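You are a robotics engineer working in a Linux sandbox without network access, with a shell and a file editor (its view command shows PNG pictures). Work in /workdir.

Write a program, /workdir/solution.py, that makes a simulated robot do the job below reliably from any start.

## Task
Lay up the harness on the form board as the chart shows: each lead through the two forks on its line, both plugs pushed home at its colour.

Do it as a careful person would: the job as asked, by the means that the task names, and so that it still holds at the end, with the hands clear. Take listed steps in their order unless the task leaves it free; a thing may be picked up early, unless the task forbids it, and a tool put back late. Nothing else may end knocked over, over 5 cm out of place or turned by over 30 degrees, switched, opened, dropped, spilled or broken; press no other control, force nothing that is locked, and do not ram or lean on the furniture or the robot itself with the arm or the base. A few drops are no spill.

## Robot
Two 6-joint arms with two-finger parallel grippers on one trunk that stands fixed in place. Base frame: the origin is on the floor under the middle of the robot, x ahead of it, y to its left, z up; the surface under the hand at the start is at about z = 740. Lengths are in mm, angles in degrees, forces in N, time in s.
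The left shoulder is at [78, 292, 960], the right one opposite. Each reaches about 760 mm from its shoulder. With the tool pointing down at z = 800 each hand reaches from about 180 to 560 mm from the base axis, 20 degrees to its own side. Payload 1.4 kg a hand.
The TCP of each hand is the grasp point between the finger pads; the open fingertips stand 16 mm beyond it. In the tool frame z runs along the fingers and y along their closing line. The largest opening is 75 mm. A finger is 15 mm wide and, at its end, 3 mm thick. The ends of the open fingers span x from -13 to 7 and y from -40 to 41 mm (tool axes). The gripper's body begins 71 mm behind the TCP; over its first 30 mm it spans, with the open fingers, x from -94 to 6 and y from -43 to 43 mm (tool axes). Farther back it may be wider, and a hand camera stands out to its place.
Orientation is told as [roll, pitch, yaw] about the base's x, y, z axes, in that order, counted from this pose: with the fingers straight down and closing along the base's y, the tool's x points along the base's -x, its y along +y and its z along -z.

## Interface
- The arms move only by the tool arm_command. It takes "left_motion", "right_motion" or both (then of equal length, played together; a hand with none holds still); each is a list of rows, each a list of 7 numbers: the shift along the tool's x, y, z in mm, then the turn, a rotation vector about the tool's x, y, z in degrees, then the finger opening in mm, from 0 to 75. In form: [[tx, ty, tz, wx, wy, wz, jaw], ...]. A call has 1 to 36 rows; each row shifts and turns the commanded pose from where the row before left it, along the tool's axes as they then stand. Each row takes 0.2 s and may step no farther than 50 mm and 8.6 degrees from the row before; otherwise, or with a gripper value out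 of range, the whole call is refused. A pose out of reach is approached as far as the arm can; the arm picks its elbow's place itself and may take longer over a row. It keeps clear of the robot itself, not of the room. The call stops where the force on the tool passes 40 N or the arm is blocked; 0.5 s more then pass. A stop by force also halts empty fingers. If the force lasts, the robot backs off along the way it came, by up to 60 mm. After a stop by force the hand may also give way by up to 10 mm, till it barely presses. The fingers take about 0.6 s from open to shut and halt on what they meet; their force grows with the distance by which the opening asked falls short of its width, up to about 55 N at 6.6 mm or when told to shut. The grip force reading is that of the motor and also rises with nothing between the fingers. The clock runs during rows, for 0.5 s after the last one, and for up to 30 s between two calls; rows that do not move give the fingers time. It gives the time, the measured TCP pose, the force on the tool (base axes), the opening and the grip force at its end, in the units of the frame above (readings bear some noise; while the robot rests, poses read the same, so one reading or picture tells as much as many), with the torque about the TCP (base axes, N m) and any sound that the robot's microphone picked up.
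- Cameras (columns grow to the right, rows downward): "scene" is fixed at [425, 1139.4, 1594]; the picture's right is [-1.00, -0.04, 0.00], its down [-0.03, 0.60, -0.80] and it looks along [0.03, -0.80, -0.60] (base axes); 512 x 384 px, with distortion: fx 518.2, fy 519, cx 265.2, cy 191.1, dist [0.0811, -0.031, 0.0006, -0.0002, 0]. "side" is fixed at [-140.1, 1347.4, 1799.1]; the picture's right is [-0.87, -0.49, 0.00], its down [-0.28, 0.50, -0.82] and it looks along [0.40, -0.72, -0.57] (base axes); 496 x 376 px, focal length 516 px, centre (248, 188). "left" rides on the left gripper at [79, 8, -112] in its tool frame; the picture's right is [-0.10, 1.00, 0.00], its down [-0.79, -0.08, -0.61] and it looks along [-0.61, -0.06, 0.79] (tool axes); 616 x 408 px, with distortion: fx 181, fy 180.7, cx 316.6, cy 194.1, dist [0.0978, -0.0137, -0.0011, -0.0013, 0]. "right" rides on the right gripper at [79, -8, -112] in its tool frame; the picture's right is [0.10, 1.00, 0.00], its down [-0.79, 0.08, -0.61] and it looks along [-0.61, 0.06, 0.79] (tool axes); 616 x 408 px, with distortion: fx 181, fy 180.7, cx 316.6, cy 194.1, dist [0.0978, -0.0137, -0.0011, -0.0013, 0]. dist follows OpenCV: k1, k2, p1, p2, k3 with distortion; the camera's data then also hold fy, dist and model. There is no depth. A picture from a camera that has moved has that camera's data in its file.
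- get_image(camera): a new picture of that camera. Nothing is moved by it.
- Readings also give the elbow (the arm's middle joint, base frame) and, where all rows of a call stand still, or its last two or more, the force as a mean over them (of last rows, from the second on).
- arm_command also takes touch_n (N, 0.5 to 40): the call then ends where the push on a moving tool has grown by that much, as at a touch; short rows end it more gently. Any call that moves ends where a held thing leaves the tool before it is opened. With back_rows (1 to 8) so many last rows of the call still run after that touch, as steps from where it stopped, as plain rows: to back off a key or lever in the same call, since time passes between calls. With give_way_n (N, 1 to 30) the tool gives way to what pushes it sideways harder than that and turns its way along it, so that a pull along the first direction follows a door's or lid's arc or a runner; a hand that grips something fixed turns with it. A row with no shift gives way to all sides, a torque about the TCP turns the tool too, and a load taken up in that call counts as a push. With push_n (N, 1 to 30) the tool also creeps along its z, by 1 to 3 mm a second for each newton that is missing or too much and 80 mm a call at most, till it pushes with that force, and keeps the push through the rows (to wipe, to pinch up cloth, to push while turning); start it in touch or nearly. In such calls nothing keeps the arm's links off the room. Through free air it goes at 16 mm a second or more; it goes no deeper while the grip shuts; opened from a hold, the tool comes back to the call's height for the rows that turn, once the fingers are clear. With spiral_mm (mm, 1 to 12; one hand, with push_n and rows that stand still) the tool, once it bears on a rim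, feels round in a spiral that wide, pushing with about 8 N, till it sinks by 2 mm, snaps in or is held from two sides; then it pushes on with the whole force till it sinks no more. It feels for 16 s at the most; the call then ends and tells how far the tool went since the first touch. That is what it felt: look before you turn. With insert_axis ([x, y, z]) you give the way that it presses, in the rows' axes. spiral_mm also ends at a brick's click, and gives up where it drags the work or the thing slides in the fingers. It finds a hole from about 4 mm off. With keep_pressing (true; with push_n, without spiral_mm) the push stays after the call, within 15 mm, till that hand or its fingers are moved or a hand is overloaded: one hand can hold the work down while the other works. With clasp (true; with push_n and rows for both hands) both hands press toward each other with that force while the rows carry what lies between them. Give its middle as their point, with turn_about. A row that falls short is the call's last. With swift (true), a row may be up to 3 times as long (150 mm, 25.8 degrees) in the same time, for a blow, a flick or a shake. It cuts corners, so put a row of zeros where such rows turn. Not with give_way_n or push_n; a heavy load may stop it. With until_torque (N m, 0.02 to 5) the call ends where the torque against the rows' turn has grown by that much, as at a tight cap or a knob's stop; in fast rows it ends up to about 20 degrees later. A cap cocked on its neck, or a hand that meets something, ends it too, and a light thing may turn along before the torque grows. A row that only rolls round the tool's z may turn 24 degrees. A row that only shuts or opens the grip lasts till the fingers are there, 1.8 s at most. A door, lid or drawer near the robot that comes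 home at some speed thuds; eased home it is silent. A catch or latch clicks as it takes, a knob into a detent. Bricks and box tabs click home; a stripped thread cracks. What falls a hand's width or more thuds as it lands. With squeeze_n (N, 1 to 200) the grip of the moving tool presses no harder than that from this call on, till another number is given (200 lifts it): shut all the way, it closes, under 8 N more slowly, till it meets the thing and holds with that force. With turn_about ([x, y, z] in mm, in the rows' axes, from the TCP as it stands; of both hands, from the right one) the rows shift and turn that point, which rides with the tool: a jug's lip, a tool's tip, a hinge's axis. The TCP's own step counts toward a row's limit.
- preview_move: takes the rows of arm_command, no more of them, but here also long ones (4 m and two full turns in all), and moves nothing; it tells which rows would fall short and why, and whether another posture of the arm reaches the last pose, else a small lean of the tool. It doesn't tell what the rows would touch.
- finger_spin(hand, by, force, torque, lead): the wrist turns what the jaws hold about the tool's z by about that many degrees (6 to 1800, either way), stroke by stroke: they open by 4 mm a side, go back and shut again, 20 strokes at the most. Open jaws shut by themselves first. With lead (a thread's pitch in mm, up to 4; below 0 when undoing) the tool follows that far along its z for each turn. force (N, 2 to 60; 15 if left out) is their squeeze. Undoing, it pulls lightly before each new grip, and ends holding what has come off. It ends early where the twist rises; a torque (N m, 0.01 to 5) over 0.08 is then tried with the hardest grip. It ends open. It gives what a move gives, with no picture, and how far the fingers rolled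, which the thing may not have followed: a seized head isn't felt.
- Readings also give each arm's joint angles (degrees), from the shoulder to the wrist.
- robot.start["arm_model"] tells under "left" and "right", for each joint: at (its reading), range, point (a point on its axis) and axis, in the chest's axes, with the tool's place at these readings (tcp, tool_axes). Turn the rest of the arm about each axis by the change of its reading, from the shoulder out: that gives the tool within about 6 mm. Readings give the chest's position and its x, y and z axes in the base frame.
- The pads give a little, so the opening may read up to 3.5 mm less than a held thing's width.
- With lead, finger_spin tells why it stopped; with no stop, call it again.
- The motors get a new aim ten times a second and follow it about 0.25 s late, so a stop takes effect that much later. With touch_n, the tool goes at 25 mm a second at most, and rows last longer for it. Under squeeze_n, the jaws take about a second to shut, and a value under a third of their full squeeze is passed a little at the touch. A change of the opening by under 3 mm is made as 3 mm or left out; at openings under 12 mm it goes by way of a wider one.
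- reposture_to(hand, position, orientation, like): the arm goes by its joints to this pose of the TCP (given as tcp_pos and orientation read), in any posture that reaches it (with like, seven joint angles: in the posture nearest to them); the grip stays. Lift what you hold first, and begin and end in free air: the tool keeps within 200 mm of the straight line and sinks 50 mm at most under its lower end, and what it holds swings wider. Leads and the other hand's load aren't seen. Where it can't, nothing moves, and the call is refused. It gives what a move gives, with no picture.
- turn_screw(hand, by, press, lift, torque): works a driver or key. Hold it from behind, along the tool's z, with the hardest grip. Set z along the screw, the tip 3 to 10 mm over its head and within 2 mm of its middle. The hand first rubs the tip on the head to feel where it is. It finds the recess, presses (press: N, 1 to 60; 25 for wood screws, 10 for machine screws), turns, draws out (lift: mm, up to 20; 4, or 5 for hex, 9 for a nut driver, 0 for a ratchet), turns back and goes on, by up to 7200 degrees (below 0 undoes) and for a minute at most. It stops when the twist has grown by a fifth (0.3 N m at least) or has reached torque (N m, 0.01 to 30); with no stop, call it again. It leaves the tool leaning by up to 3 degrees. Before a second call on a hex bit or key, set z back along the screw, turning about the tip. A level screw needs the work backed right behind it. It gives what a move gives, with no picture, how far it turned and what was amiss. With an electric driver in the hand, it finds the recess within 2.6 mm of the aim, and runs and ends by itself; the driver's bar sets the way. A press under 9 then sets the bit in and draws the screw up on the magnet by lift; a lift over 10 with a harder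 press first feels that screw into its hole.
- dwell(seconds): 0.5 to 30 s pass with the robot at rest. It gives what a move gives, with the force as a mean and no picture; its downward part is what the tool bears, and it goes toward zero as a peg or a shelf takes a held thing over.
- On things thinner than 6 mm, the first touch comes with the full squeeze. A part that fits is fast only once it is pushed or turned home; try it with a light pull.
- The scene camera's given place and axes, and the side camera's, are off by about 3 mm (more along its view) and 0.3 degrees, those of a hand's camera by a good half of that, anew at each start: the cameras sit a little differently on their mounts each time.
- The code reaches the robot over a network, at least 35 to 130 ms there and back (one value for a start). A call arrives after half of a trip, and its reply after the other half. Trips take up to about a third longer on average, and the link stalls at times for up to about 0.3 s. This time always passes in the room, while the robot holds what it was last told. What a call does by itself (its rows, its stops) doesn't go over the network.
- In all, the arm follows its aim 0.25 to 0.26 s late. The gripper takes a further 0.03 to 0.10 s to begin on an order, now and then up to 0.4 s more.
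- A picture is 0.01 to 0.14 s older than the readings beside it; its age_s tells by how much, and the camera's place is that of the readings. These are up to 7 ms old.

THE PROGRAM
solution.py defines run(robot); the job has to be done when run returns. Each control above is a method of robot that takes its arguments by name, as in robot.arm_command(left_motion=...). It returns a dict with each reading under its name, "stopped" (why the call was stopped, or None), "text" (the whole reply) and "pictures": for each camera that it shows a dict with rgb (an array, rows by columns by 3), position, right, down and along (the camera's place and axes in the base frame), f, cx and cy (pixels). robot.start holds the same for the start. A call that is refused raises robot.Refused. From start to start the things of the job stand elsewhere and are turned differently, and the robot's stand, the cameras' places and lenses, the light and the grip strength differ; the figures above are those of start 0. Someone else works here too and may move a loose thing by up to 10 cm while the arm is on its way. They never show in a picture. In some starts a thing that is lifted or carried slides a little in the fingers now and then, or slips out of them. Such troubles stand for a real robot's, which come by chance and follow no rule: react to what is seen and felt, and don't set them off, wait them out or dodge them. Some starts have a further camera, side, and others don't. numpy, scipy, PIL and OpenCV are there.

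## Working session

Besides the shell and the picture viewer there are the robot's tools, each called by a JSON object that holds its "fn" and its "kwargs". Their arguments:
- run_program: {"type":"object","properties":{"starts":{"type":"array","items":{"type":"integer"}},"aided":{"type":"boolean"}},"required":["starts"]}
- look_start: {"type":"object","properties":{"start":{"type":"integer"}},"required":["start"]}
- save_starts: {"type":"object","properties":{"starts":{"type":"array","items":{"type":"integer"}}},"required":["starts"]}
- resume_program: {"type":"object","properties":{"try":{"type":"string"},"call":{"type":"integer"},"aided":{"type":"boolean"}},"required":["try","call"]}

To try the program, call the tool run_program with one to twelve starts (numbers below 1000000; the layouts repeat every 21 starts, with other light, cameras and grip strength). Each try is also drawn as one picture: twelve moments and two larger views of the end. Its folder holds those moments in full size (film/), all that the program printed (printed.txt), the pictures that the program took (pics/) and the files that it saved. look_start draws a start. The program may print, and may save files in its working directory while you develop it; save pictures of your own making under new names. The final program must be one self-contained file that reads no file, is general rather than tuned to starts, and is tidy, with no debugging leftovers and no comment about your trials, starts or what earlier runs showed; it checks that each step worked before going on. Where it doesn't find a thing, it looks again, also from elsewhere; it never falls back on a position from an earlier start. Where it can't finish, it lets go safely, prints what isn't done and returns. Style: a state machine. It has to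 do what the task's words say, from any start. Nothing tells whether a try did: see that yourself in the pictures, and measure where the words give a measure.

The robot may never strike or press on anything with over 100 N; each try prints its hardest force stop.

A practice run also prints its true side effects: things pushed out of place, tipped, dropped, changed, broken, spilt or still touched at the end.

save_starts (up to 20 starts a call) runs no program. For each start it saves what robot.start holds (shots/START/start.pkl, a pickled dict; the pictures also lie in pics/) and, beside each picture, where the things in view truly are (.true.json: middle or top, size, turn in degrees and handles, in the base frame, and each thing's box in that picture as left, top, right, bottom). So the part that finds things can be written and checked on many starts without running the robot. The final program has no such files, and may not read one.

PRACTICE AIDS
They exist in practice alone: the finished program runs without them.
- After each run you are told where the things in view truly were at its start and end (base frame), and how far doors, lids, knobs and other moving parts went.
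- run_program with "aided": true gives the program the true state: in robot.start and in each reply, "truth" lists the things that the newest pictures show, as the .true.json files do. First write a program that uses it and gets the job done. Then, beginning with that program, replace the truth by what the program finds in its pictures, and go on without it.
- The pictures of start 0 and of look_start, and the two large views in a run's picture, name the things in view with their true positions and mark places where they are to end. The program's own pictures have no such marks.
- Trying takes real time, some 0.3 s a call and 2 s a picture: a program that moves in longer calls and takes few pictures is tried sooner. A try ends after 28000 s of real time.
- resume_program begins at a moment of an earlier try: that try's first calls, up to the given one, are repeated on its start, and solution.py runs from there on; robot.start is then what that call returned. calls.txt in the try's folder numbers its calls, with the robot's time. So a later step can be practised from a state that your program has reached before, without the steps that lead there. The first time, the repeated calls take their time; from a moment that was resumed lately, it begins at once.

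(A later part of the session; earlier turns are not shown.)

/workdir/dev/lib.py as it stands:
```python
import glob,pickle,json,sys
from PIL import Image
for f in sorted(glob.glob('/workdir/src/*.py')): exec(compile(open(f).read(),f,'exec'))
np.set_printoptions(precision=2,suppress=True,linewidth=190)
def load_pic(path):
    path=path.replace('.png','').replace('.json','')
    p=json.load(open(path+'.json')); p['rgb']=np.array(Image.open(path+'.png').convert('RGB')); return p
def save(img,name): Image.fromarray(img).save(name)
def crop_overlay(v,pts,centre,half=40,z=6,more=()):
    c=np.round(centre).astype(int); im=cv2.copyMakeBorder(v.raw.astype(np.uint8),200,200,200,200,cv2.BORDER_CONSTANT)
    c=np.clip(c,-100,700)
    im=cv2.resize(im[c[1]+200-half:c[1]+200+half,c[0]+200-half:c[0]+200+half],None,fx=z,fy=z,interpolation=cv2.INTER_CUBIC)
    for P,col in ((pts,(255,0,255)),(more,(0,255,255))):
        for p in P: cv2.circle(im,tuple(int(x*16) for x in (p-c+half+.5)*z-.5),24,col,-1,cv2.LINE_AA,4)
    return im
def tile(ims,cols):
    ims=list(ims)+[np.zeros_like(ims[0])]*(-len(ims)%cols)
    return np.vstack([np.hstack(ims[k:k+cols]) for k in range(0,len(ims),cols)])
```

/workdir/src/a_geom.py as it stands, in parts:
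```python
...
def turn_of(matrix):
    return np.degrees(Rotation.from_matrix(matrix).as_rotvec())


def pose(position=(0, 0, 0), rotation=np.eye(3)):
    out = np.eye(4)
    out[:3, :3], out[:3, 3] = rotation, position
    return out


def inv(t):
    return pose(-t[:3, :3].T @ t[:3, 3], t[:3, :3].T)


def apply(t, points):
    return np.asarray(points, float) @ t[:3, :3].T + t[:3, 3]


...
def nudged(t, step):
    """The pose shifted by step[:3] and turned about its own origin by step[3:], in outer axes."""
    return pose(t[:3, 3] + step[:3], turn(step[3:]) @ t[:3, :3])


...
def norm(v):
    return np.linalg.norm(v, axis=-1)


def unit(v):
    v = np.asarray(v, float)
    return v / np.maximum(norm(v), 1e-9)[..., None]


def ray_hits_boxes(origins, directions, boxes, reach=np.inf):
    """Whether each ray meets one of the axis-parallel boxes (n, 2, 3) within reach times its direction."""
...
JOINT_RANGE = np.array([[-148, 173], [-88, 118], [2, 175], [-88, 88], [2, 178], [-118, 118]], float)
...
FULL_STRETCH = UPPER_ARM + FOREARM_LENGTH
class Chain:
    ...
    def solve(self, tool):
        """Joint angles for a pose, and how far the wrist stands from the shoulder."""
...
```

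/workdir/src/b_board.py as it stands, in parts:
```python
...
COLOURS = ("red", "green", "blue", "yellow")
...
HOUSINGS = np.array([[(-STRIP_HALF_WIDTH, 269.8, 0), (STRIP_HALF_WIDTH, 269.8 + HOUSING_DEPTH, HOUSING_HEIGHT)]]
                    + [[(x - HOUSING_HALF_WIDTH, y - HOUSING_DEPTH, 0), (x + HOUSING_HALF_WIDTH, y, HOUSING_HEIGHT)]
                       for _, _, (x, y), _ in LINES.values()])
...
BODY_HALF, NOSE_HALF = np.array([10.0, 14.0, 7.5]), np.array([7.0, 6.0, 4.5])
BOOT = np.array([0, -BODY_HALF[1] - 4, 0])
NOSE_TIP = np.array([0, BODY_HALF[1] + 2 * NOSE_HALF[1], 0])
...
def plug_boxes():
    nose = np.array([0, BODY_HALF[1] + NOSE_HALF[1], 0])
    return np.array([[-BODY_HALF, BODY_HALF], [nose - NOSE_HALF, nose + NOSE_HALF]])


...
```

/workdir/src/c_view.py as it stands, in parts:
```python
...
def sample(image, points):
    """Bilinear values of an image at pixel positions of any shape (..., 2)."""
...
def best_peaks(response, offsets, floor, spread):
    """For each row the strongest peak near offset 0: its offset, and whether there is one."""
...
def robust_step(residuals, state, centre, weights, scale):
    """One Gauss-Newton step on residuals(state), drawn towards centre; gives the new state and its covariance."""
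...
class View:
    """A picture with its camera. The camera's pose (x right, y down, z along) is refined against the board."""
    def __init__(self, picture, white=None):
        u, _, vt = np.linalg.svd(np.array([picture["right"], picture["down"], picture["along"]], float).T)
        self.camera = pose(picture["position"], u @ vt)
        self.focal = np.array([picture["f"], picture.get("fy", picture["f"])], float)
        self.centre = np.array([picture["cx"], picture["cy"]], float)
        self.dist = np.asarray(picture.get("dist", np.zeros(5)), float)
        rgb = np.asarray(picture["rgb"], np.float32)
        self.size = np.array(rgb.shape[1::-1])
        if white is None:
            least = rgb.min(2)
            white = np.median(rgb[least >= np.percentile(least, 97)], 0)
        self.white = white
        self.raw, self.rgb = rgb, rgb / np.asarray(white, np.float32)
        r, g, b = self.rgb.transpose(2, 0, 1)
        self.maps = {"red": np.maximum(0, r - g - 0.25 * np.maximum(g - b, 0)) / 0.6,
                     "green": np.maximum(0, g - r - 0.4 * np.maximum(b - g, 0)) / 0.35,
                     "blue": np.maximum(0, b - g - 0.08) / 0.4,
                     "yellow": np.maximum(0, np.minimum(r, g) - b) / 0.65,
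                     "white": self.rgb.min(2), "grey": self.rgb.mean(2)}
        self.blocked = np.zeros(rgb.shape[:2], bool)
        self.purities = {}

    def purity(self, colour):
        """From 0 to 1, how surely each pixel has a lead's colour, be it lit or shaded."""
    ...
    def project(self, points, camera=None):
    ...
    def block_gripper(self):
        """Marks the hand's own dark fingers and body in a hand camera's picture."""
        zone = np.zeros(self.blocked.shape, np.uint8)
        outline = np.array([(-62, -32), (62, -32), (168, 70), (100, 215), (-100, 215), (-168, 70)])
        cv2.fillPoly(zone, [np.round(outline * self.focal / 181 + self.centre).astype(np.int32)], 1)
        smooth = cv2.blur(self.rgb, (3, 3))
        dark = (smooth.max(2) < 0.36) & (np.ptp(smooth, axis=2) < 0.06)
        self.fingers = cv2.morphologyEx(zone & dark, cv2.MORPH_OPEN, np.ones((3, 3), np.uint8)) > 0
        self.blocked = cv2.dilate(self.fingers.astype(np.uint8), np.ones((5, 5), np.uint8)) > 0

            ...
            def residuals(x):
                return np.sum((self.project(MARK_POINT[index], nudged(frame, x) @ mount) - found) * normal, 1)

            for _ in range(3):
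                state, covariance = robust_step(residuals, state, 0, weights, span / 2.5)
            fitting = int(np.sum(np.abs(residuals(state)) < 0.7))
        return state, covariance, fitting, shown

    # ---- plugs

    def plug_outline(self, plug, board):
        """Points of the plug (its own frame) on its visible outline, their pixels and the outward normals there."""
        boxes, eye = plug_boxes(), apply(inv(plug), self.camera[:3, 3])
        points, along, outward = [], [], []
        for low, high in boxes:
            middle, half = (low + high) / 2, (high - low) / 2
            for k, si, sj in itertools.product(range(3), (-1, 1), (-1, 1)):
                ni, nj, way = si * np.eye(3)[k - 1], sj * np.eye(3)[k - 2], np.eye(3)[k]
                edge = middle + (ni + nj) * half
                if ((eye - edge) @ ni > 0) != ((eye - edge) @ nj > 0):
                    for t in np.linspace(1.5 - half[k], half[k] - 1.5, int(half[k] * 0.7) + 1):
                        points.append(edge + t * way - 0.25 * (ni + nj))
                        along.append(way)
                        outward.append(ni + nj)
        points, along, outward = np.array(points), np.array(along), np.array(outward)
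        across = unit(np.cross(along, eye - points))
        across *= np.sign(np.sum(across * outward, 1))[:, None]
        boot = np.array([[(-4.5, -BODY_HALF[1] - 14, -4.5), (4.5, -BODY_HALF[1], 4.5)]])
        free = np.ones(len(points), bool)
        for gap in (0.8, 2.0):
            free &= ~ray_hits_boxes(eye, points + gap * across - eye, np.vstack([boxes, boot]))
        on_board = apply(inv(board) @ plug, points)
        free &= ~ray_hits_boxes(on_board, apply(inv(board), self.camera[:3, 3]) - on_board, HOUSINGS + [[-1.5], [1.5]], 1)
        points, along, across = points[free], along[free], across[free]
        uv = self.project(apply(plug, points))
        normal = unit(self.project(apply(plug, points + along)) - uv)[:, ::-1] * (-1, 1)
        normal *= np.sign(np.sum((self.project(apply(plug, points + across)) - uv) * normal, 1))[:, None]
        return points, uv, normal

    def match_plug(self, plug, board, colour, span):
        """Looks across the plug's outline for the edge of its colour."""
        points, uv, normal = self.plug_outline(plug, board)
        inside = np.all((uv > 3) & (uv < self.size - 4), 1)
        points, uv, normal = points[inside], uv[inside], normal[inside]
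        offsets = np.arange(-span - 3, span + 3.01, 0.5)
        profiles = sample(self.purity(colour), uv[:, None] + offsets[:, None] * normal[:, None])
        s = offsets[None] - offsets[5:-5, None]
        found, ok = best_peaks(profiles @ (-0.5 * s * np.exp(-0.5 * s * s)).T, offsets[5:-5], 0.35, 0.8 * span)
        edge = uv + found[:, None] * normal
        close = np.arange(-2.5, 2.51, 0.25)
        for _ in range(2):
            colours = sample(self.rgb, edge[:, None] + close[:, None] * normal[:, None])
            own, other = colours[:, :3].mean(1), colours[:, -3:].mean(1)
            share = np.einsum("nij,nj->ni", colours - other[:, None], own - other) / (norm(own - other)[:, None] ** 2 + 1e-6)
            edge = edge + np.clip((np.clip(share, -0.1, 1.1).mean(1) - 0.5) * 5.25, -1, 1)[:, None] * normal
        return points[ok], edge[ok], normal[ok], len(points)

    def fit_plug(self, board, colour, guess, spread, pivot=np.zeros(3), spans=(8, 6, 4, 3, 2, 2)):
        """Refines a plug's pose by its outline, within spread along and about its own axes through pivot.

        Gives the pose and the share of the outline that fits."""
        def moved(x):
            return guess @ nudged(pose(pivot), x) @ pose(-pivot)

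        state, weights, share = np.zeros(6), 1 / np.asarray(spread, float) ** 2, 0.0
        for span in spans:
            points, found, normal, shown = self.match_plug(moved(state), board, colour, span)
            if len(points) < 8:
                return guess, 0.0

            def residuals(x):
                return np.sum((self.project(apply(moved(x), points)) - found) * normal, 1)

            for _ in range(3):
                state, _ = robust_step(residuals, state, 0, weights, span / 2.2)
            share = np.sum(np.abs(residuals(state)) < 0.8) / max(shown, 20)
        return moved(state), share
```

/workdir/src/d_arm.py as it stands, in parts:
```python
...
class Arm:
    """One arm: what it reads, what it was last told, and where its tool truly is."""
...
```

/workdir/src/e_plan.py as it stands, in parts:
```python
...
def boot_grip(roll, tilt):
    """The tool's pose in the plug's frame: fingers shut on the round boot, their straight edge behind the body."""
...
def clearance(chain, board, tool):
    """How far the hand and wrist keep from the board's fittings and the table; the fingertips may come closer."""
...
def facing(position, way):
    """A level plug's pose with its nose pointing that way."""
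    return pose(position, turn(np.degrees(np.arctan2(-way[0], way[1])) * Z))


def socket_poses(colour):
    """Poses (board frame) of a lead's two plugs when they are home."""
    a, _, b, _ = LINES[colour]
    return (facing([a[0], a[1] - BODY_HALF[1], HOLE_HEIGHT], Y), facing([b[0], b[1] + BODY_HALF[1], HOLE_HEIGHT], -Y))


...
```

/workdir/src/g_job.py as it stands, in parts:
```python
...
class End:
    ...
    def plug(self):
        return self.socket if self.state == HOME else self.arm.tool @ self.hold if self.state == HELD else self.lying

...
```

View /tmp/m.png

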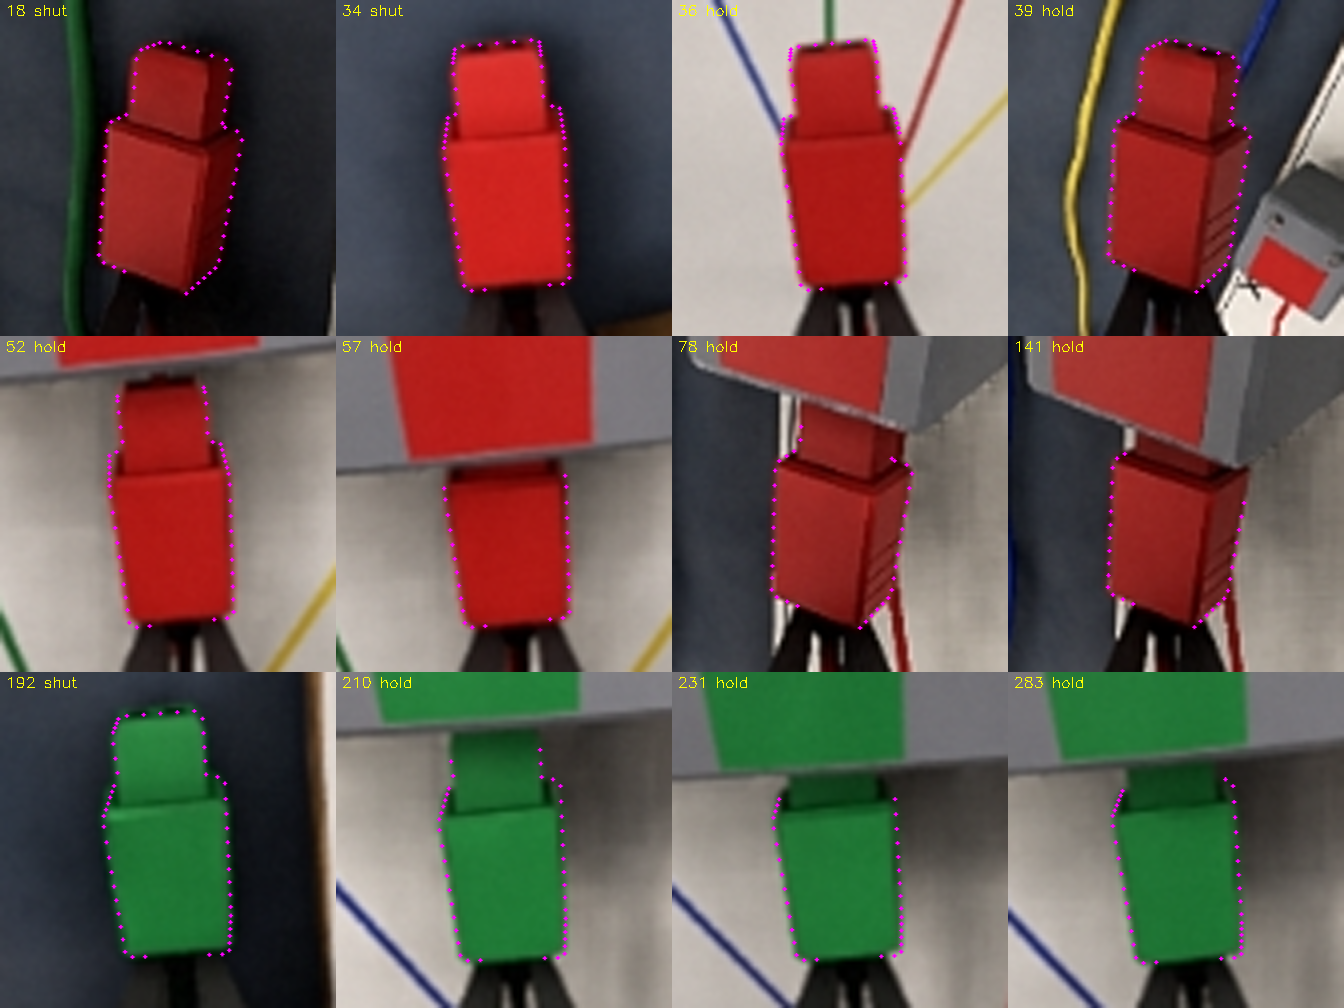

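```bash
cd /workdir && python3 - <<'E'
s=open('src/c_view.py').read()
i=s.index('    # ---- plugs')
s=s[:i]+'''    # ---- plugs

    def plug_edges(self, plug, board):
        """Points (plug frame) on the plug's visible edges, their pixels, normals there, and which are creases.

        A normal points out of the outline, or across a crease towards the shaded face."""
        boxes, eye, up = plug_boxes(), apply(inv(plug), self.camera[:3, 3]), plug[2, :3]
        points, along, outward, crease = [], [], [], []
        for low, high in boxes:
            middle, half = (low + high) / 2, (high - low) / 2
            for k, si, sj in itertools.product(range(3), (-1, 1), (-1, 1)):
                ni, nj, way = si * np.eye(3)[k - 1], sj * np.eye(3)[k - 2], np.eye(3)[k]
                edge = middle + (ni + nj) * half
                facings = np.array([ni, nj]) @ unit(eye - edge)
                inner = facings.min() > 0.2 and abs((ni - nj) @ up) > 0.5 and (ni + nj)[1] * middle[1] >= 0
                if inner or facings[0] * facings[1] < 0:
                    for t in np.linspace(1.5 - half[k], half[k] - 1.5, int(half[k] * 0.7) + 1):
                        points.append(edge + t * way - 0.25 * (ni + nj))
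                        along.append(way)
                        outward.append((ni - nj) * np.sign((nj - ni) @ up) if inner else ni + nj)
                        crease.append(inner)
        points, along, outward, crease = map(np.array, (points, along, outward, crease))
        across = unit(np.cross(along, eye - points))
        across *= np.sign(np.sum(across * outward, 1))[:, None]
        solids = np.vstack([boxes, [[(-4.5, -BODY_HALF[1] - 14, -4.5), (4.5, -BODY_HALF[1], 4.5)]]])
        free = ~ray_hits_boxes(points + 1.5 * unit(eye - points), eye - points, solids)
        for gap in (0.8, 2.0):
            free &= crease | ~ray_hits_boxes(eye, points + gap * across - eye, solids)
        on_board = apply(inv(board) @ plug, points)
        free &= ~ray_hits_boxes(on_board, apply(inv(board), self.camera[:3, 3]) - on_board, HOUSINGS + [[-1.5], [1.5]], 1)
        uv = self.project(apply(plug, points))
        normal = unit(self.project(apply(plug, points + along)) - uv)[:, ::-1] * (-1, 1)
        normal *= np.sign(np.sum((self.project(apply(plug, points + across)) - uv) * normal, 1))[:, None]
        free &= np.all((uv > 3) & (uv < self.size - 4), 1)
        for side in (-1.5, 1.5):
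            free &= sample(self.fingers, uv + side * normal) < 0.5 + (side > 0)
        return points[free], uv[free], normal[free], crease[free]

    def match_plug(self, plug, board, colour, span):
        """Looks across the plug's outline for the edge of its colour, and across its creases for a step of shade."""
        points, uv, normal, crease = self.plug_edges(plug, board)
        offsets = np.arange(-span - 3, span + 3.01, 0.5)
        lines = uv[:, None] + offsets[:, None] * normal[:, None]
        pure = sample(self.purity(colour), lines)
        s = offsets[None] - offsets[5:-5, None]
        falling = (-0.5 * s * np.exp(-0.5 * s * s)).T
        shading = np.log(sample(self.rgb, lines).max(2) + 0.1) @ (-s * np.exp(-s * s)).T * (pure @ np.abs(falling) > 1.3)
        response = np.where(crease[:, None], 3 * shading, pure @ falling)
        found, ok = best_peaks(response, offsets[5:-5], 0.35, 0.8 * span)
        edge = uv + found[:, None] * normal
        close = np.arange(-2.5, 2.51, 0.25)
        for _ in range(2):
            colours = sample(self.rgb, edge[:, None] + close[:, None] * normal[:, None])
            own, other = colours[:, :3].mean(1), colours[:, -3:].mean(1)
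            share = np.einsum("nij,nj->ni", colours - other[:, None], own - other) / (norm(own - other)[:, None] ** 2 + 1e-6)
            edge += (np.clip((np.clip(share, -0.1, 1.1).mean(1) - 0.5) * 5.25, -1, 1) * ~crease)[:, None] * normal
        ok &= ~crease | (span < 5)
        return points[ok], edge[ok], normal[ok], ~crease[ok], np.sum(~crease)

    def fit_plug(self, board, colour, guess, spread, pivot=np.zeros(3), spans=(8, 6, 4, 3, 2, 2)):
        """Refines a plug's pose by its edges, within spread along and about its own axes through pivot.

        Gives the pose and the share of the outline that fits."""
        def moved(x):
            return guess @ nudged(pose(pivot), x[:6]) @ pose(-pivot)

        state, weights, share = np.zeros(7), 1 / np.r_[spread, 0.3] ** 2, 0.0
        for span in spans:
            points, found, normal, outline, shown = self.match_plug(moved(state), board, colour, span)
            if np.sum(outline) < 8:
                return guess, 0.0

            def residuals(x):
                return np.sum((self.project(apply(moved(x), points)) - found) * normal, 1) + x[6] * outline

            for _ in range(3):
                state, _ = robust_step(residuals, state, 0, weights, span / 2.2)
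            share = np.sum(np.abs(residuals(state)[outline]) < 0.8) / max(shown, 20)
        self.last = state, residuals(state), outline, found
        return moved(state), share

'''
s=s.replace("""        self.blocked = np.zeros(rgb.shape[:2], bool)
""","""        self.blocked, self.fingers = np.zeros(rgb.shape[:2], bool), np.zeros(rgb.shape[:2], np.float32)
""").replace("""        self.fingers = cv2.morphologyEx(zone & dark, cv2.MORPH_OPEN, np.ones((3, 3), np.uint8)) > 0
""","""        self.fingers = cv2.morphologyEx(zone & dark, cv2.MORPH_OPEN, np.ones((3, 3), np.uint8)).astype(np.float32)
""")
open('src/c_view.py','w').write(s)
E
cat > /tmp/a.py <<'E'
exec(open('dev/lib.py').read())
np.set_printoptions(precision=1)
EV=pickle.load(open('runs/014_start0/ev.pkl','rb'))
pics=sorted(glob.glob('runs/014_start0/pics/*_left.png')+glob.glob('runs/014_start0/pics/*_right.png'))[2:]
L=pickle.load(open('runs/014_start0/log.pkl','rb'))
idx=[i+1 for i,l in enumerate(L) if l[0]=='get_image' and l[1]['camera'] in('left','right')]
M=dict(zip(idx,pics)); ims=[]; H0={}; W={}
R0=np.array([[0,1,0],[1,0,0],[0,0,-1.]])
for n,tag,col,i,cam,tool,p,s,t,board in EV:
    if tag=='shut' or (tag=='hold' and n in (36,48,52,55,57,39,68,72,78,81,100,125,141,194,206,210,213,229,231,256,283,197,294,301,310)):
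        v=View(load_pic(M[n])); v.camera=cam
        if tag=='shut':
            q,sh=v.fit_plug(board,col,p,(5,5,.5,1.5,1.5,6)); H0[col,i]=inv(tool)@q
        else: q,sh=v.fit_plug(board,col,tool@H0[col,i],(0.7,0.8,0.7,5,3,3),BOOT)
        H=inv(tool)@q; st,r,o,f=v.last
        S=board@socket_poses(col)[i]
        print(n,tag,col[0],i,f'{sh:.2f} dil {st[6]:.2f} cr {np.sum(~o)} {r[~o].mean():.2f}','boot',apply(H,BOOT),turn_of(H[:3,:3]@R0),'nose',apply(H,NOSE_TIP),'sock',apply(inv(S)@q,NOSE_TIP)-14*Y if n in(52,55,57,78,81,100,125,141,213,229,231,256,283) else '','err',apply(q,[0,2,0])-t['centre'],t['tilt'],round(np.degrees(np.arccos(q[2,1]))))
        if n in (34,36,52,57,18,39,78,141): ims.append(crop_overlay(v,f[o],v.project(apply(p,[0,6,0])),42,4,f[~o]))
save(tile(ims,4),'/tmp/m.png')
E
python3 /tmp/a.py
```

```text
18 shut r 1 0.81 dil 0.11 cr 22 -0.18 boot [ 0.5  0.1 15. ] [-28.5   1.6   0.4] nose [44.5  0.1 13.8] sock  err [ 0.1 -0.  -1. ] 91 87
34 shut r 0 0.75 dil 0.26 cr 7 -1.60 boot [3.  1.9 9.2] [0.9 1.6 0.7] nose [47.   2.4  8. ] sock  err [-0.   0.1  0.4] 90 88
36 hold r 0 0.76 dil -0.09 cr 8 -0.21 boot [2.4 1.7 9. ] [ 1.7 -2.9  0.9] nose [46.3  2.4 11.2] sock  err [ 0.3 -0.4 -0.4] 88 95
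39 hold r 1 0.94 dil -0.01 cr 24 -0.11 boot [ 0.8  0.  15.2] [-33.7   1.9   0.4] nose [44.8 -0.1 13.8] sock  err [ 0.4  1.  -1.5] 88 89
48 hold r 0 0.78 dil -0.09 cr 11 -0.16 boot [2.5 1.8 8.9] [ 1.6 -2.8  0.7] nose [46.5  2.4 11.1] sock  err [-0.   0.4 -0.5] 91 92
52 hold r 0 0.80 dil 0.03 cr 8 -0.10 boot [2.6 1.7 9.3] [ 2.4 -1.8  0.9] nose [46.6  2.4 10.7] sock [-0.3 -5.7 -2.3] err [-0.5  0.1 -1. ] 91 91
55 hold r 0 0.82 dil 0.01 cr 8 -0.05 boot [2.8 1.9 9.2] [ 0.2 -0.5  1. ] nose [46.8  2.7  9.6] sock [ 0.8  2.3 -1.5] err [ 0.6  0.1 -0.8] 93 89
57 hold r 0 0.92 dil 0.01 cr 4 0.05 boot [4.  1.8 9.6] [1.1 4.4 1.1] nose [47.8  2.7  6.2] sock [0.3 7.1 2.3] err [0.1 1.  0.8] 93 84
68 hold r 1 0.88 dil 0.01 cr 22 0.13 boot [ 1.  -0.2 15.3] [-31.6   2.6   0.9] nose [44.9 -0.  13.2] sock  err [ 1.1  0.1 -1.3] 87 90
72 hold r 1 0.90 dil -0.08 cr 20 0.72 boot [ 1.1  0.5 15.4] [-28.8   5.3  -0.6] nose [44.9 -0.9 11.5] sock  err [ 1.   0.8 -1.7] 89 88
78 hold r 1 0.78 dil -0.09 cr 20 -0.06 boot [ 0.3 -0.1 15.2] [-33.9   2.8  -0.1] nose [44.3 -0.8 13.2] sock [-1.1 -4.  -0.9] err [ 1.8  1.8 -2.1] 87 92
81 hold r 1 0.80 dil -0.14 cr 20 -0.18 boot [ 0.6 -0.1 15.4] [-34.    3.8   0.1] nose [44.6 -0.9 12.6] sock [-1.3 -1.5  1.8] err [ 1.2  1.3 -1.5] 87 92
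100 hold r 1 0.83 dil -0.18 cr 20 -0.02 boot [ 0.9  0.2 15.5] [-34.3   4.   -0.3] nose [44.8 -0.9 12.6] sock [ 2.4 -5.9 -5.6] err [ 0.7  0.7 -1.8] 86 92
125 hold r 1 0.89 dil 0.02 cr 18 -0.17 boot [ 1.2 -0.1 15.5] [-34.    4.4   0.2] nose [45.  -0.9 12.2] sock [ 0.4 -5.3 -5.6] err [ 1.5  1.1 -1.4] 87 90
141 hold r 1 0.90 dil -0.16 cr 17 -0.04 boot [ 0.7  0.  15.5] [-34.5   2.3  -0.2] nose [44.7 -0.6 13.9] sock [-1.3  0.4 -1.6] err [ 1.4  1.3 -2.1] 85 94
168 shut g 1 0.80 dil 0.14 cr 8 -0.45 boot [ 0.4 -0.9  8.8] [ 1.2 -2.4  0.5] nose [44.3 -0.5 10.7] sock  err [-0.3  0.9  0.5] 91 90
192 shut g 0 0.67 dil -0.29 cr 13 -0.40 boot [ 3.7  2.2 10. ] [-4.7 -0.2  0.4] nose [47.7  2.4 10.1] sock  err [-0.9 -0.6 -0.3] 91 90
194 hold g 0 0.91 dil -0.16 cr 11 -0.13 boot [3.3 2.2 9.8] [-3.5 -2.   0.5] nose [47.2  2.6 11.3] sock  err [-0.6 -0.4 -0.9] 89 94
197 hold g 1 0.73 dil 0.03 cr 11 -0.43 boot [ 1.9 -0.3  9.3] [ 3.8  1.1 -1.3] nose [45.8 -1.3  8.4] sock  err [ 0.1 -0.3  1.7] 88 89
206 hold g 0 0.94 dil -0.11 cr 11 -0.18 boot [3.4 2.2 9.8] [-2.9 -1.7  0.3] nose [47.4  2.5 11.1] sock  err [-0.5 -0.1 -1.3] 91 91
210 hold g 0 0.96 dil -0.17 cr 8 -0.09 boot [ 3.5  2.2 10.2] [-2.9 -0.8  0.1] nose [47.5  2.3 10.8] sock  err [ 0.1 -0.4 -1.6] 89 93
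213 hold g 0 0.82 dil 0.16 cr 8 -0.05 boot [ 4.   2.2 10.1] [-1.3  0.6  0.6] nose [48.   2.7  9.6] sock [-2.5  0.2 -3.9] err [ 0.4 -0.  -1.3] 89 91
229 hold g 0 0.88 dil 0.23 cr 8 -0.07 boot [ 4.   2.3 10.1] [-1.2 -0.3  0.2] nose [48.   2.5 10.3] sock [ 0.4  0.8 -0.5] err [-0.3 -0.3 -0.8] 84 97
231 hold g 0 0.85 dil -0.03 cr 8 -0.14 boot [ 3.5  2.2 10. ] [-2.7 -3.4 -0.3] nose [47.4  2.1 12.6] sock [ 0.1  0.8 -2.4] err [-0.3 -1.1 -1.5] 83 99
256 hold g 0 0.82 dil 0.18 cr 8 0.10 boot [ 4.3  2.3 10.1] [-2.3  0.3  0.3] nose [48.3  2.6  9.9] sock [-0.4  0.3 -4.7] err [ 0.4  0.2 -0.2] 87 91
283 hold g 0 0.82 dil 0.27 cr 8 -0.04 boot [ 4.   2.3 10. ] [-1.3 -3.7 -0.3] nose [47.9  2.2 12.8] sock [-0.2  1.9 -2.4] err [-0.3 -0.3 -1.4] 90 92
294 hold g 1 0.79 dil -0.24 cr 13 0.78 boot [ 2.  -0.5  9.2] [ 2.  -3.8  1.3] nose [45.9  0.4 12.1] sock  err [ 0.3 -0.7 -0.2] 91 92
301 hold g 1 0.71 dil -0.05 cr 8 0.29 boot [ 1.5 -0.6  9.3] [ 0.5 -3.9  1.5] nose [45.3  0.5 12.3] sock  err [-0.2  0.4 -0.7] 91 92
310 hold g 1 0.51 dil -0.04 cr 12 0.02 boot [ 2.1 -0.4  9.3] [-3.3 -2.8  1.4] nose [46.   0.7 11.4] sock  err [ 0.1 -0.3 -0. ] 94 87
```

View /tmp/m.png

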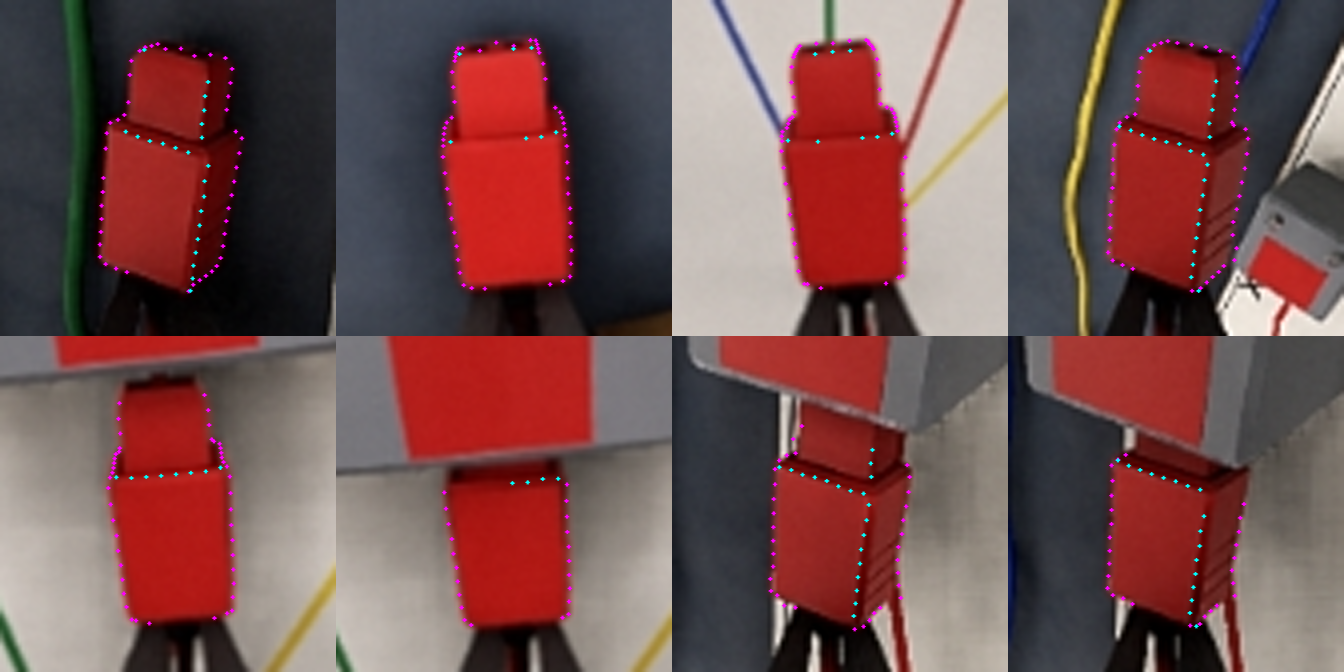

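```bash
cd /workdir && cat > /tmp/a.py <<'E'
exec(open('dev/lib.py').read())
np.set_printoptions(precision=1)
EV=pickle.load(open('runs/014_start0/ev.pkl','rb'))
pics=sorted(glob.glob('runs/014_start0/pics/*_left.png')+glob.glob('runs/014_start0/pics/*_right.png'))[2:]
L=pickle.load(open('runs/014_start0/log.pkl','rb'))
idx=[i+1 for i,l in enumerate(L) if l[0]=='get_image' and l[1]['camera'] in('left','right')]
M=dict(zip(idx,pics)); H0={}; R={}
R0=np.array([[0,1,0],[1,0,0],[0,0,-1.]])
orig=View.plug_edges
def nocrease(s,p,b):
    r=orig(s,p,b); return [x[~r[3]] for x in r]
for n,tag,col,i,cam,tool,p,s,t,board in EV:
    if tag not in('shut','hold') or n==59: continue
    v=View(load_pic(M[n])); v.camera=cam; out=[]
    tz=t['centre'][2]+24*np.sin(np.radians(t['tilt']-90))
    for k,(f,sp) in enumerate(((orig,(.01,)*6),(nocrease,(0.7,0.8,0.7,3,1,2)),(orig,(0.7,0.8,0.7,3,1,2)),(orig,(0.7,0.5,0.5,1.5,1,2)))):
        View.plug_edges=f
        if tag=='shut':
            g=facing([p[0,3],p[1,3],747.5],p[:3,1]); q,sh=v.fit_plug(board,col,g,(5,5,.2,.5,.5,6)); H0[col,i,k]=inv(tool)@q
        else: q,sh=v.fit_plug(board,col,tool@H0[col,i,k],sp,BOOT)
        out.append((apply(q,NOSE_TIP)[2]-tz,apply(q,[0,2,0])[2]-t['centre'][2],180-np.degrees(np.arccos(q[2,1]))-t['tilt'],sh))
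    R.setdefault((col,i),[]).append(out)
    if tag=='shut': print(n,t,turn_of(H0[col,i,2][:3,:3]@R0),apply(H0[col,i,2],BOOT))
for k,a in R.items():
    a=np.array(a); print(k,len(a)); 
    for j in range(4): print('   ',j,'nose z, mid z, pitch, share: shut',a[0,j],'mean',a[1:,j].mean(0),'sd',a[1:,j].std(0))
E
python3 /tmp/a.py
```

```text
18 {'name': 'red plug', 'centre': [355.0, -67.0, 748.0], 'size': [20.0, 15.0, 48.0], 'yaw': 169.0, 'tilt': 91, 'foot_top_z': [740.0, 756.0]} [-29.5  -1.    0.3] [ 0.6 -0.2 13.6]
34 {'name': 'red plug', 'centre': [416.0, 419.0, 748.0], 'size': [20.0, 15.0, 48.0], 'yaw': -9.0, 'tilt': 90, 'foot_top_z': [740.0, 755.0]} [ 0.8 -0.4  0.6] [3.2 1.9 9.4]
168 {'name': 'green plug', 'centre': [361.0, -322.0, 748.0], 'size': [20.0, 15.0, 48.0], 'yaw': 175.0, 'tilt': 91, 'foot_top_z': [740.0, 755.0]} [ 0.3 -2.3  0.4] [-0.  -0.7  9.8]
192 {'name': 'green plug', 'centre': [399.0, 150.0, 748.0], 'size': [20.0, 15.0, 48.0], 'yaw': -5.0, 'tilt': 91, 'foot_top_z': [740.0, 756.0]} [ 0.4 -0.6  0.7] [ 3.7  2.1 10. ]
('red', 1) 23
    0 nose z, mid z, pitch, share: shut [-0.7 -0.5 -0.4  0.8] mean [-2.9 -1.7 -2.7  0.6] sd [0.7 0.4 0.9 0.1]
    1 nose z, mid z, pitch, share: shut [-0.9 -0.5 -0.8  0.8] mean [-1.4 -1.4 -0.2  0.8] sd [0.9 0.4 1.3 0.1]
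    2 nose z, mid z, pitch, share: shut [-0.7 -0.5 -0.4  0.8] mean [-0.2 -0.9  1.7  0.8] sd [0.8 0.4 1.2 0.1]
    3 nose z, mid z, pitch, share: shut [-0.7 -0.5 -0.4  0.8] mean [-1.1 -1.1 -0.   0.8] sd [0.8 0.4 1.2 0.1]
('red', 0) 6
    0 nose z, mid z, pitch, share: shut [-0.6 -0.5 -0.2  0.7] mean [-0.8 -0.4 -1.   0.7] sd [0.7 0.4 0.9 0.1]
    1 nose z, mid z, pitch, share: shut [-0.5 -0.5  0.1  0.8] mean [-1.  -0.7 -0.7  0.8] sd [0.6 0.3 1.1 0. ]
    2 nose z, mid z, pitch, share: shut [-0.6 -0.5 -0.2  0.7] mean [-1.5 -0.7 -2.   0.8] sd [0.2 0.2 0.6 0.1]
    3 nose z, mid z, pitch, share: shut [-0.6 -0.5 -0.2  0.7] mean [-1.2 -0.5 -1.6  0.8] sd [0.2 0.2 0.4 0. ]
('green', 1) 10
    0 nose z, mid z, pitch, share: shut [-1.1 -0.5 -1.3  0.8] mean [-0.9 -0.4 -1.1  0.5] sd [0.3 0.3 0.3 0.1]
    1 nose z, mid z, pitch, share: shut [-0.9 -0.5 -0.9  0.8] mean [-1.5 -1.  -1.2  0.7] sd [0.5 0.3 0.7 0.1]
    2 nose z, mid z, pitch, share: shut [-1.1 -0.5 -1.3  0.8] mean [-2.2 -1.2 -2.4  0.8] sd [0.7 0.4 0.8 0.1]
    3 nose z, mid z, pitch, share: shut [-1.1 -0.5 -1.3  0.8] mean [-2.5 -1.4 -2.7  0.8] sd [0.5 0.4 0.6 0.1]
('green', 0) 25
    0 nose z, mid z, pitch, share: shut [-0.9 -0.5 -1.1  0.7] mean [-0.8 -0.7 -0.1  0.8] sd [0.8 0.4 1.1 0. ]
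    1 nose z, mid z, pitch, share: shut [-0.9 -0.5 -0.9  0.8] mean [-1.5 -1.3 -0.5  0.8] sd [0.5 0.3 0.7 0. ]
    2 nose z, mid z, pitch, share: shut [-0.9 -0.5 -1.1  0.7] mean [-1.9 -1.2 -1.5  0.8] sd [0.6 0.3 0.9 0. ]
    3 nose z, mid z, pitch, share: shut [-0.9 -0.5 -1.1  0.7] mean [-1.6 -1.1 -1.1  0.8] sd [0.5 0.3 0.8 0. ]
```

```bash
cd /workdir && cat > /tmp/a.py <<'E'
exec(open('dev/lib.py').read())
st=pickle.load(open('shots/0/start.pkl','rb'))
arms=[Arm(s,st) for s in ('left','right')]
for col in COLOURS:
  for i in (0,1):
    print(col,'AB'[i])
    for sh in (50,0,-50,-100):
        B=pose([530,sh,752]); S=B@socket_poses(col)[i]; out=''
        for roll in (0,10,15,20,25,30,35,40):
            T=S@boot_grip(roll*(-1,1)[i],0); q,s=arms[i].chain.solve(T)
            out+=f' | {roll}: {FULL_STRETCH-s:3.0f} {min(np.min(q-JOINT_RANGE[:,0]),np.min(JOINT_RANGE[:,1]-q)):3.0f} {clearance(arms[i].chain,B,T):2.0f}'
            if roll==0 and FULL_STRETCH-s>45: break
        print('  ',sh,out)
E
python3 /tmp/a.py
```

```text
red A
   50  | 0:  37  27 22 | 10:  80  35 21 | 15: 102  35 21 | 20: 123  35 20 | 25: 144  35 20 | 30: 165  35 20 | 35: 184  35 19 | 40: 202  35 19
   0  | 0:  29  24 22 | 10:  71  41 21 | 15:  92  41 21 | 20: 113  41 20 | 25: 134  41 20 | 30: 154  41 20 | 35: 173  41 19 | 40: 190  40 19
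   -50  | 0:  16  19 22 | 10:  57  42 21 | 15:  78  47 21 | 20:  98  47 20 | 25: 118  47 20 | 30: 137  47 20 | 35: 156  46 19 | 40: 173  46 19
   -100  | 0:  -2   5 22 | 10:  38  37 21 | 15:  58  47 21 | 20:  78  52 20 | 25:  97  52 20 | 30: 115  52 20 | 35: 133  52 19 | 40: 149  51 19
red B
   50  | 0: -72   6 22 | 10: -33  12 21 | 15: -14  12 21 | 20:   5  29 20 | 25:  24  47 20 | 30:  42  54 20 | 35:  60  53 19 | 40:  76  52 19
   0  | 0: -53   6 22 | 10: -12  12 21 | 15:   8  30 21 | 20:  28  44 20 | 25:  47  50 20 | 30:  66  49 20 | 35:  84  49 19 | 40: 101  48 19
   -50  | 0: -37   5 22 | 10:   4  22 21 | 15:  25  38 21 | 20:  46  45 20 | 25:  66  45 20 | 30:  86  45 20 | 35: 104  44 19 | 40: 121  44 19
   -100  | 0: -26   5 22 | 10:  17  30 21 | 15:  38  40 21 | 20:  59  40 20 | 25:  80  40 20 | 30: 100  39 20 | 35: 119  39 19 | 40: 137  39 19
green A
   50  | 0:  80  35 22
   0  | 0:  71  35 22
   -50  | 0:  57  32 22
   -100  | 0:  38  27 22 | 10:  78  46 21 | 15:  97  54 21 | 20: 116  55 20 | 25: 135  55 20 | 30: 153  55 20 | 35: 170  54 19 | 40: 186  54 19
green B
   50  | 0:  52  31 22
   0  | 0:  79  37 22
   -50  | 0: 101  41 22
   -100  | 0: 119  44 22
blue A
   50  | 0: 123  36 22
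   0  | 0: 113  43 22
   -50  | 0:  98  40 22
   -100  | 0:  77  36 22
blue B
   50  | 0:  13  18 17 | 10:  55  41 16 | 15:  76  45 13 | 20:  96  46 11 | 25: 116  46  9 | 30: 136  45  8 | 35: 154  45  8 | 40: 171  44  8
   0  | 0:  25  23 17 | 10:  68  40 16 | 15:  89  40 13 | 20: 110  40 11 | 25: 131  40  9 | 30: 151  40  8 | 35: 170  39  8 | 40: 188  39  8
   -50  | 0:  32  25 17 | 10:  75  34 16 | 15:  97  34 13 | 20: 119  34 11 | 25: 140  34  9 | 30: 160  34  8 | 35: 180  34  8 | 40: 197  33  8
   -100  | 0:  34  26 17 | 10:  78  28 16 | 15: 100  28 13 | 20: 121  28 11 | 25: 142  28  9 | 30: 163  28  8 | 35: 183  28  8 | 40: 201  28  8
yellow A
   50  | 0:  -7   5 22 | 10:  37  34 21 | 15:  58  34 21 | 20:  80  35 20 | 25: 101  34 20 | 30: 121  34 20 | 35: 141  34 19 | 40: 158  34 19
   0  | 0: -14   5 22 | 10:  28  34 21 | 15:  50  40 21 | 20:  71  40 20 | 25:  92  40 20 | 30: 112  40 20 | 35: 131  40 19 | 40: 148  39 19
   -50  | 0: -26   5 22 | 10:  16  29 21 | 15:  36  42 21 | 20:  57  45 20 | 25:  77  45 20 | 30:  97  45 20 | 35: 115  45 19 | 40: 132  44 19
   -100  | 0: -42   5 22 | 10:  -2  12 21 | 15:  18  35 21 | 20:  38  47 20 | 25:  58  50 20 | 30:  77  50 20 | 35:  94  49 19 | 40: 111  49 19
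yellow B
   50  | 0:  58  32 18
   0  | 0:  73  35 18
   -50  | 0:  83  37 18
   -100  | 0:  87  30 18
```

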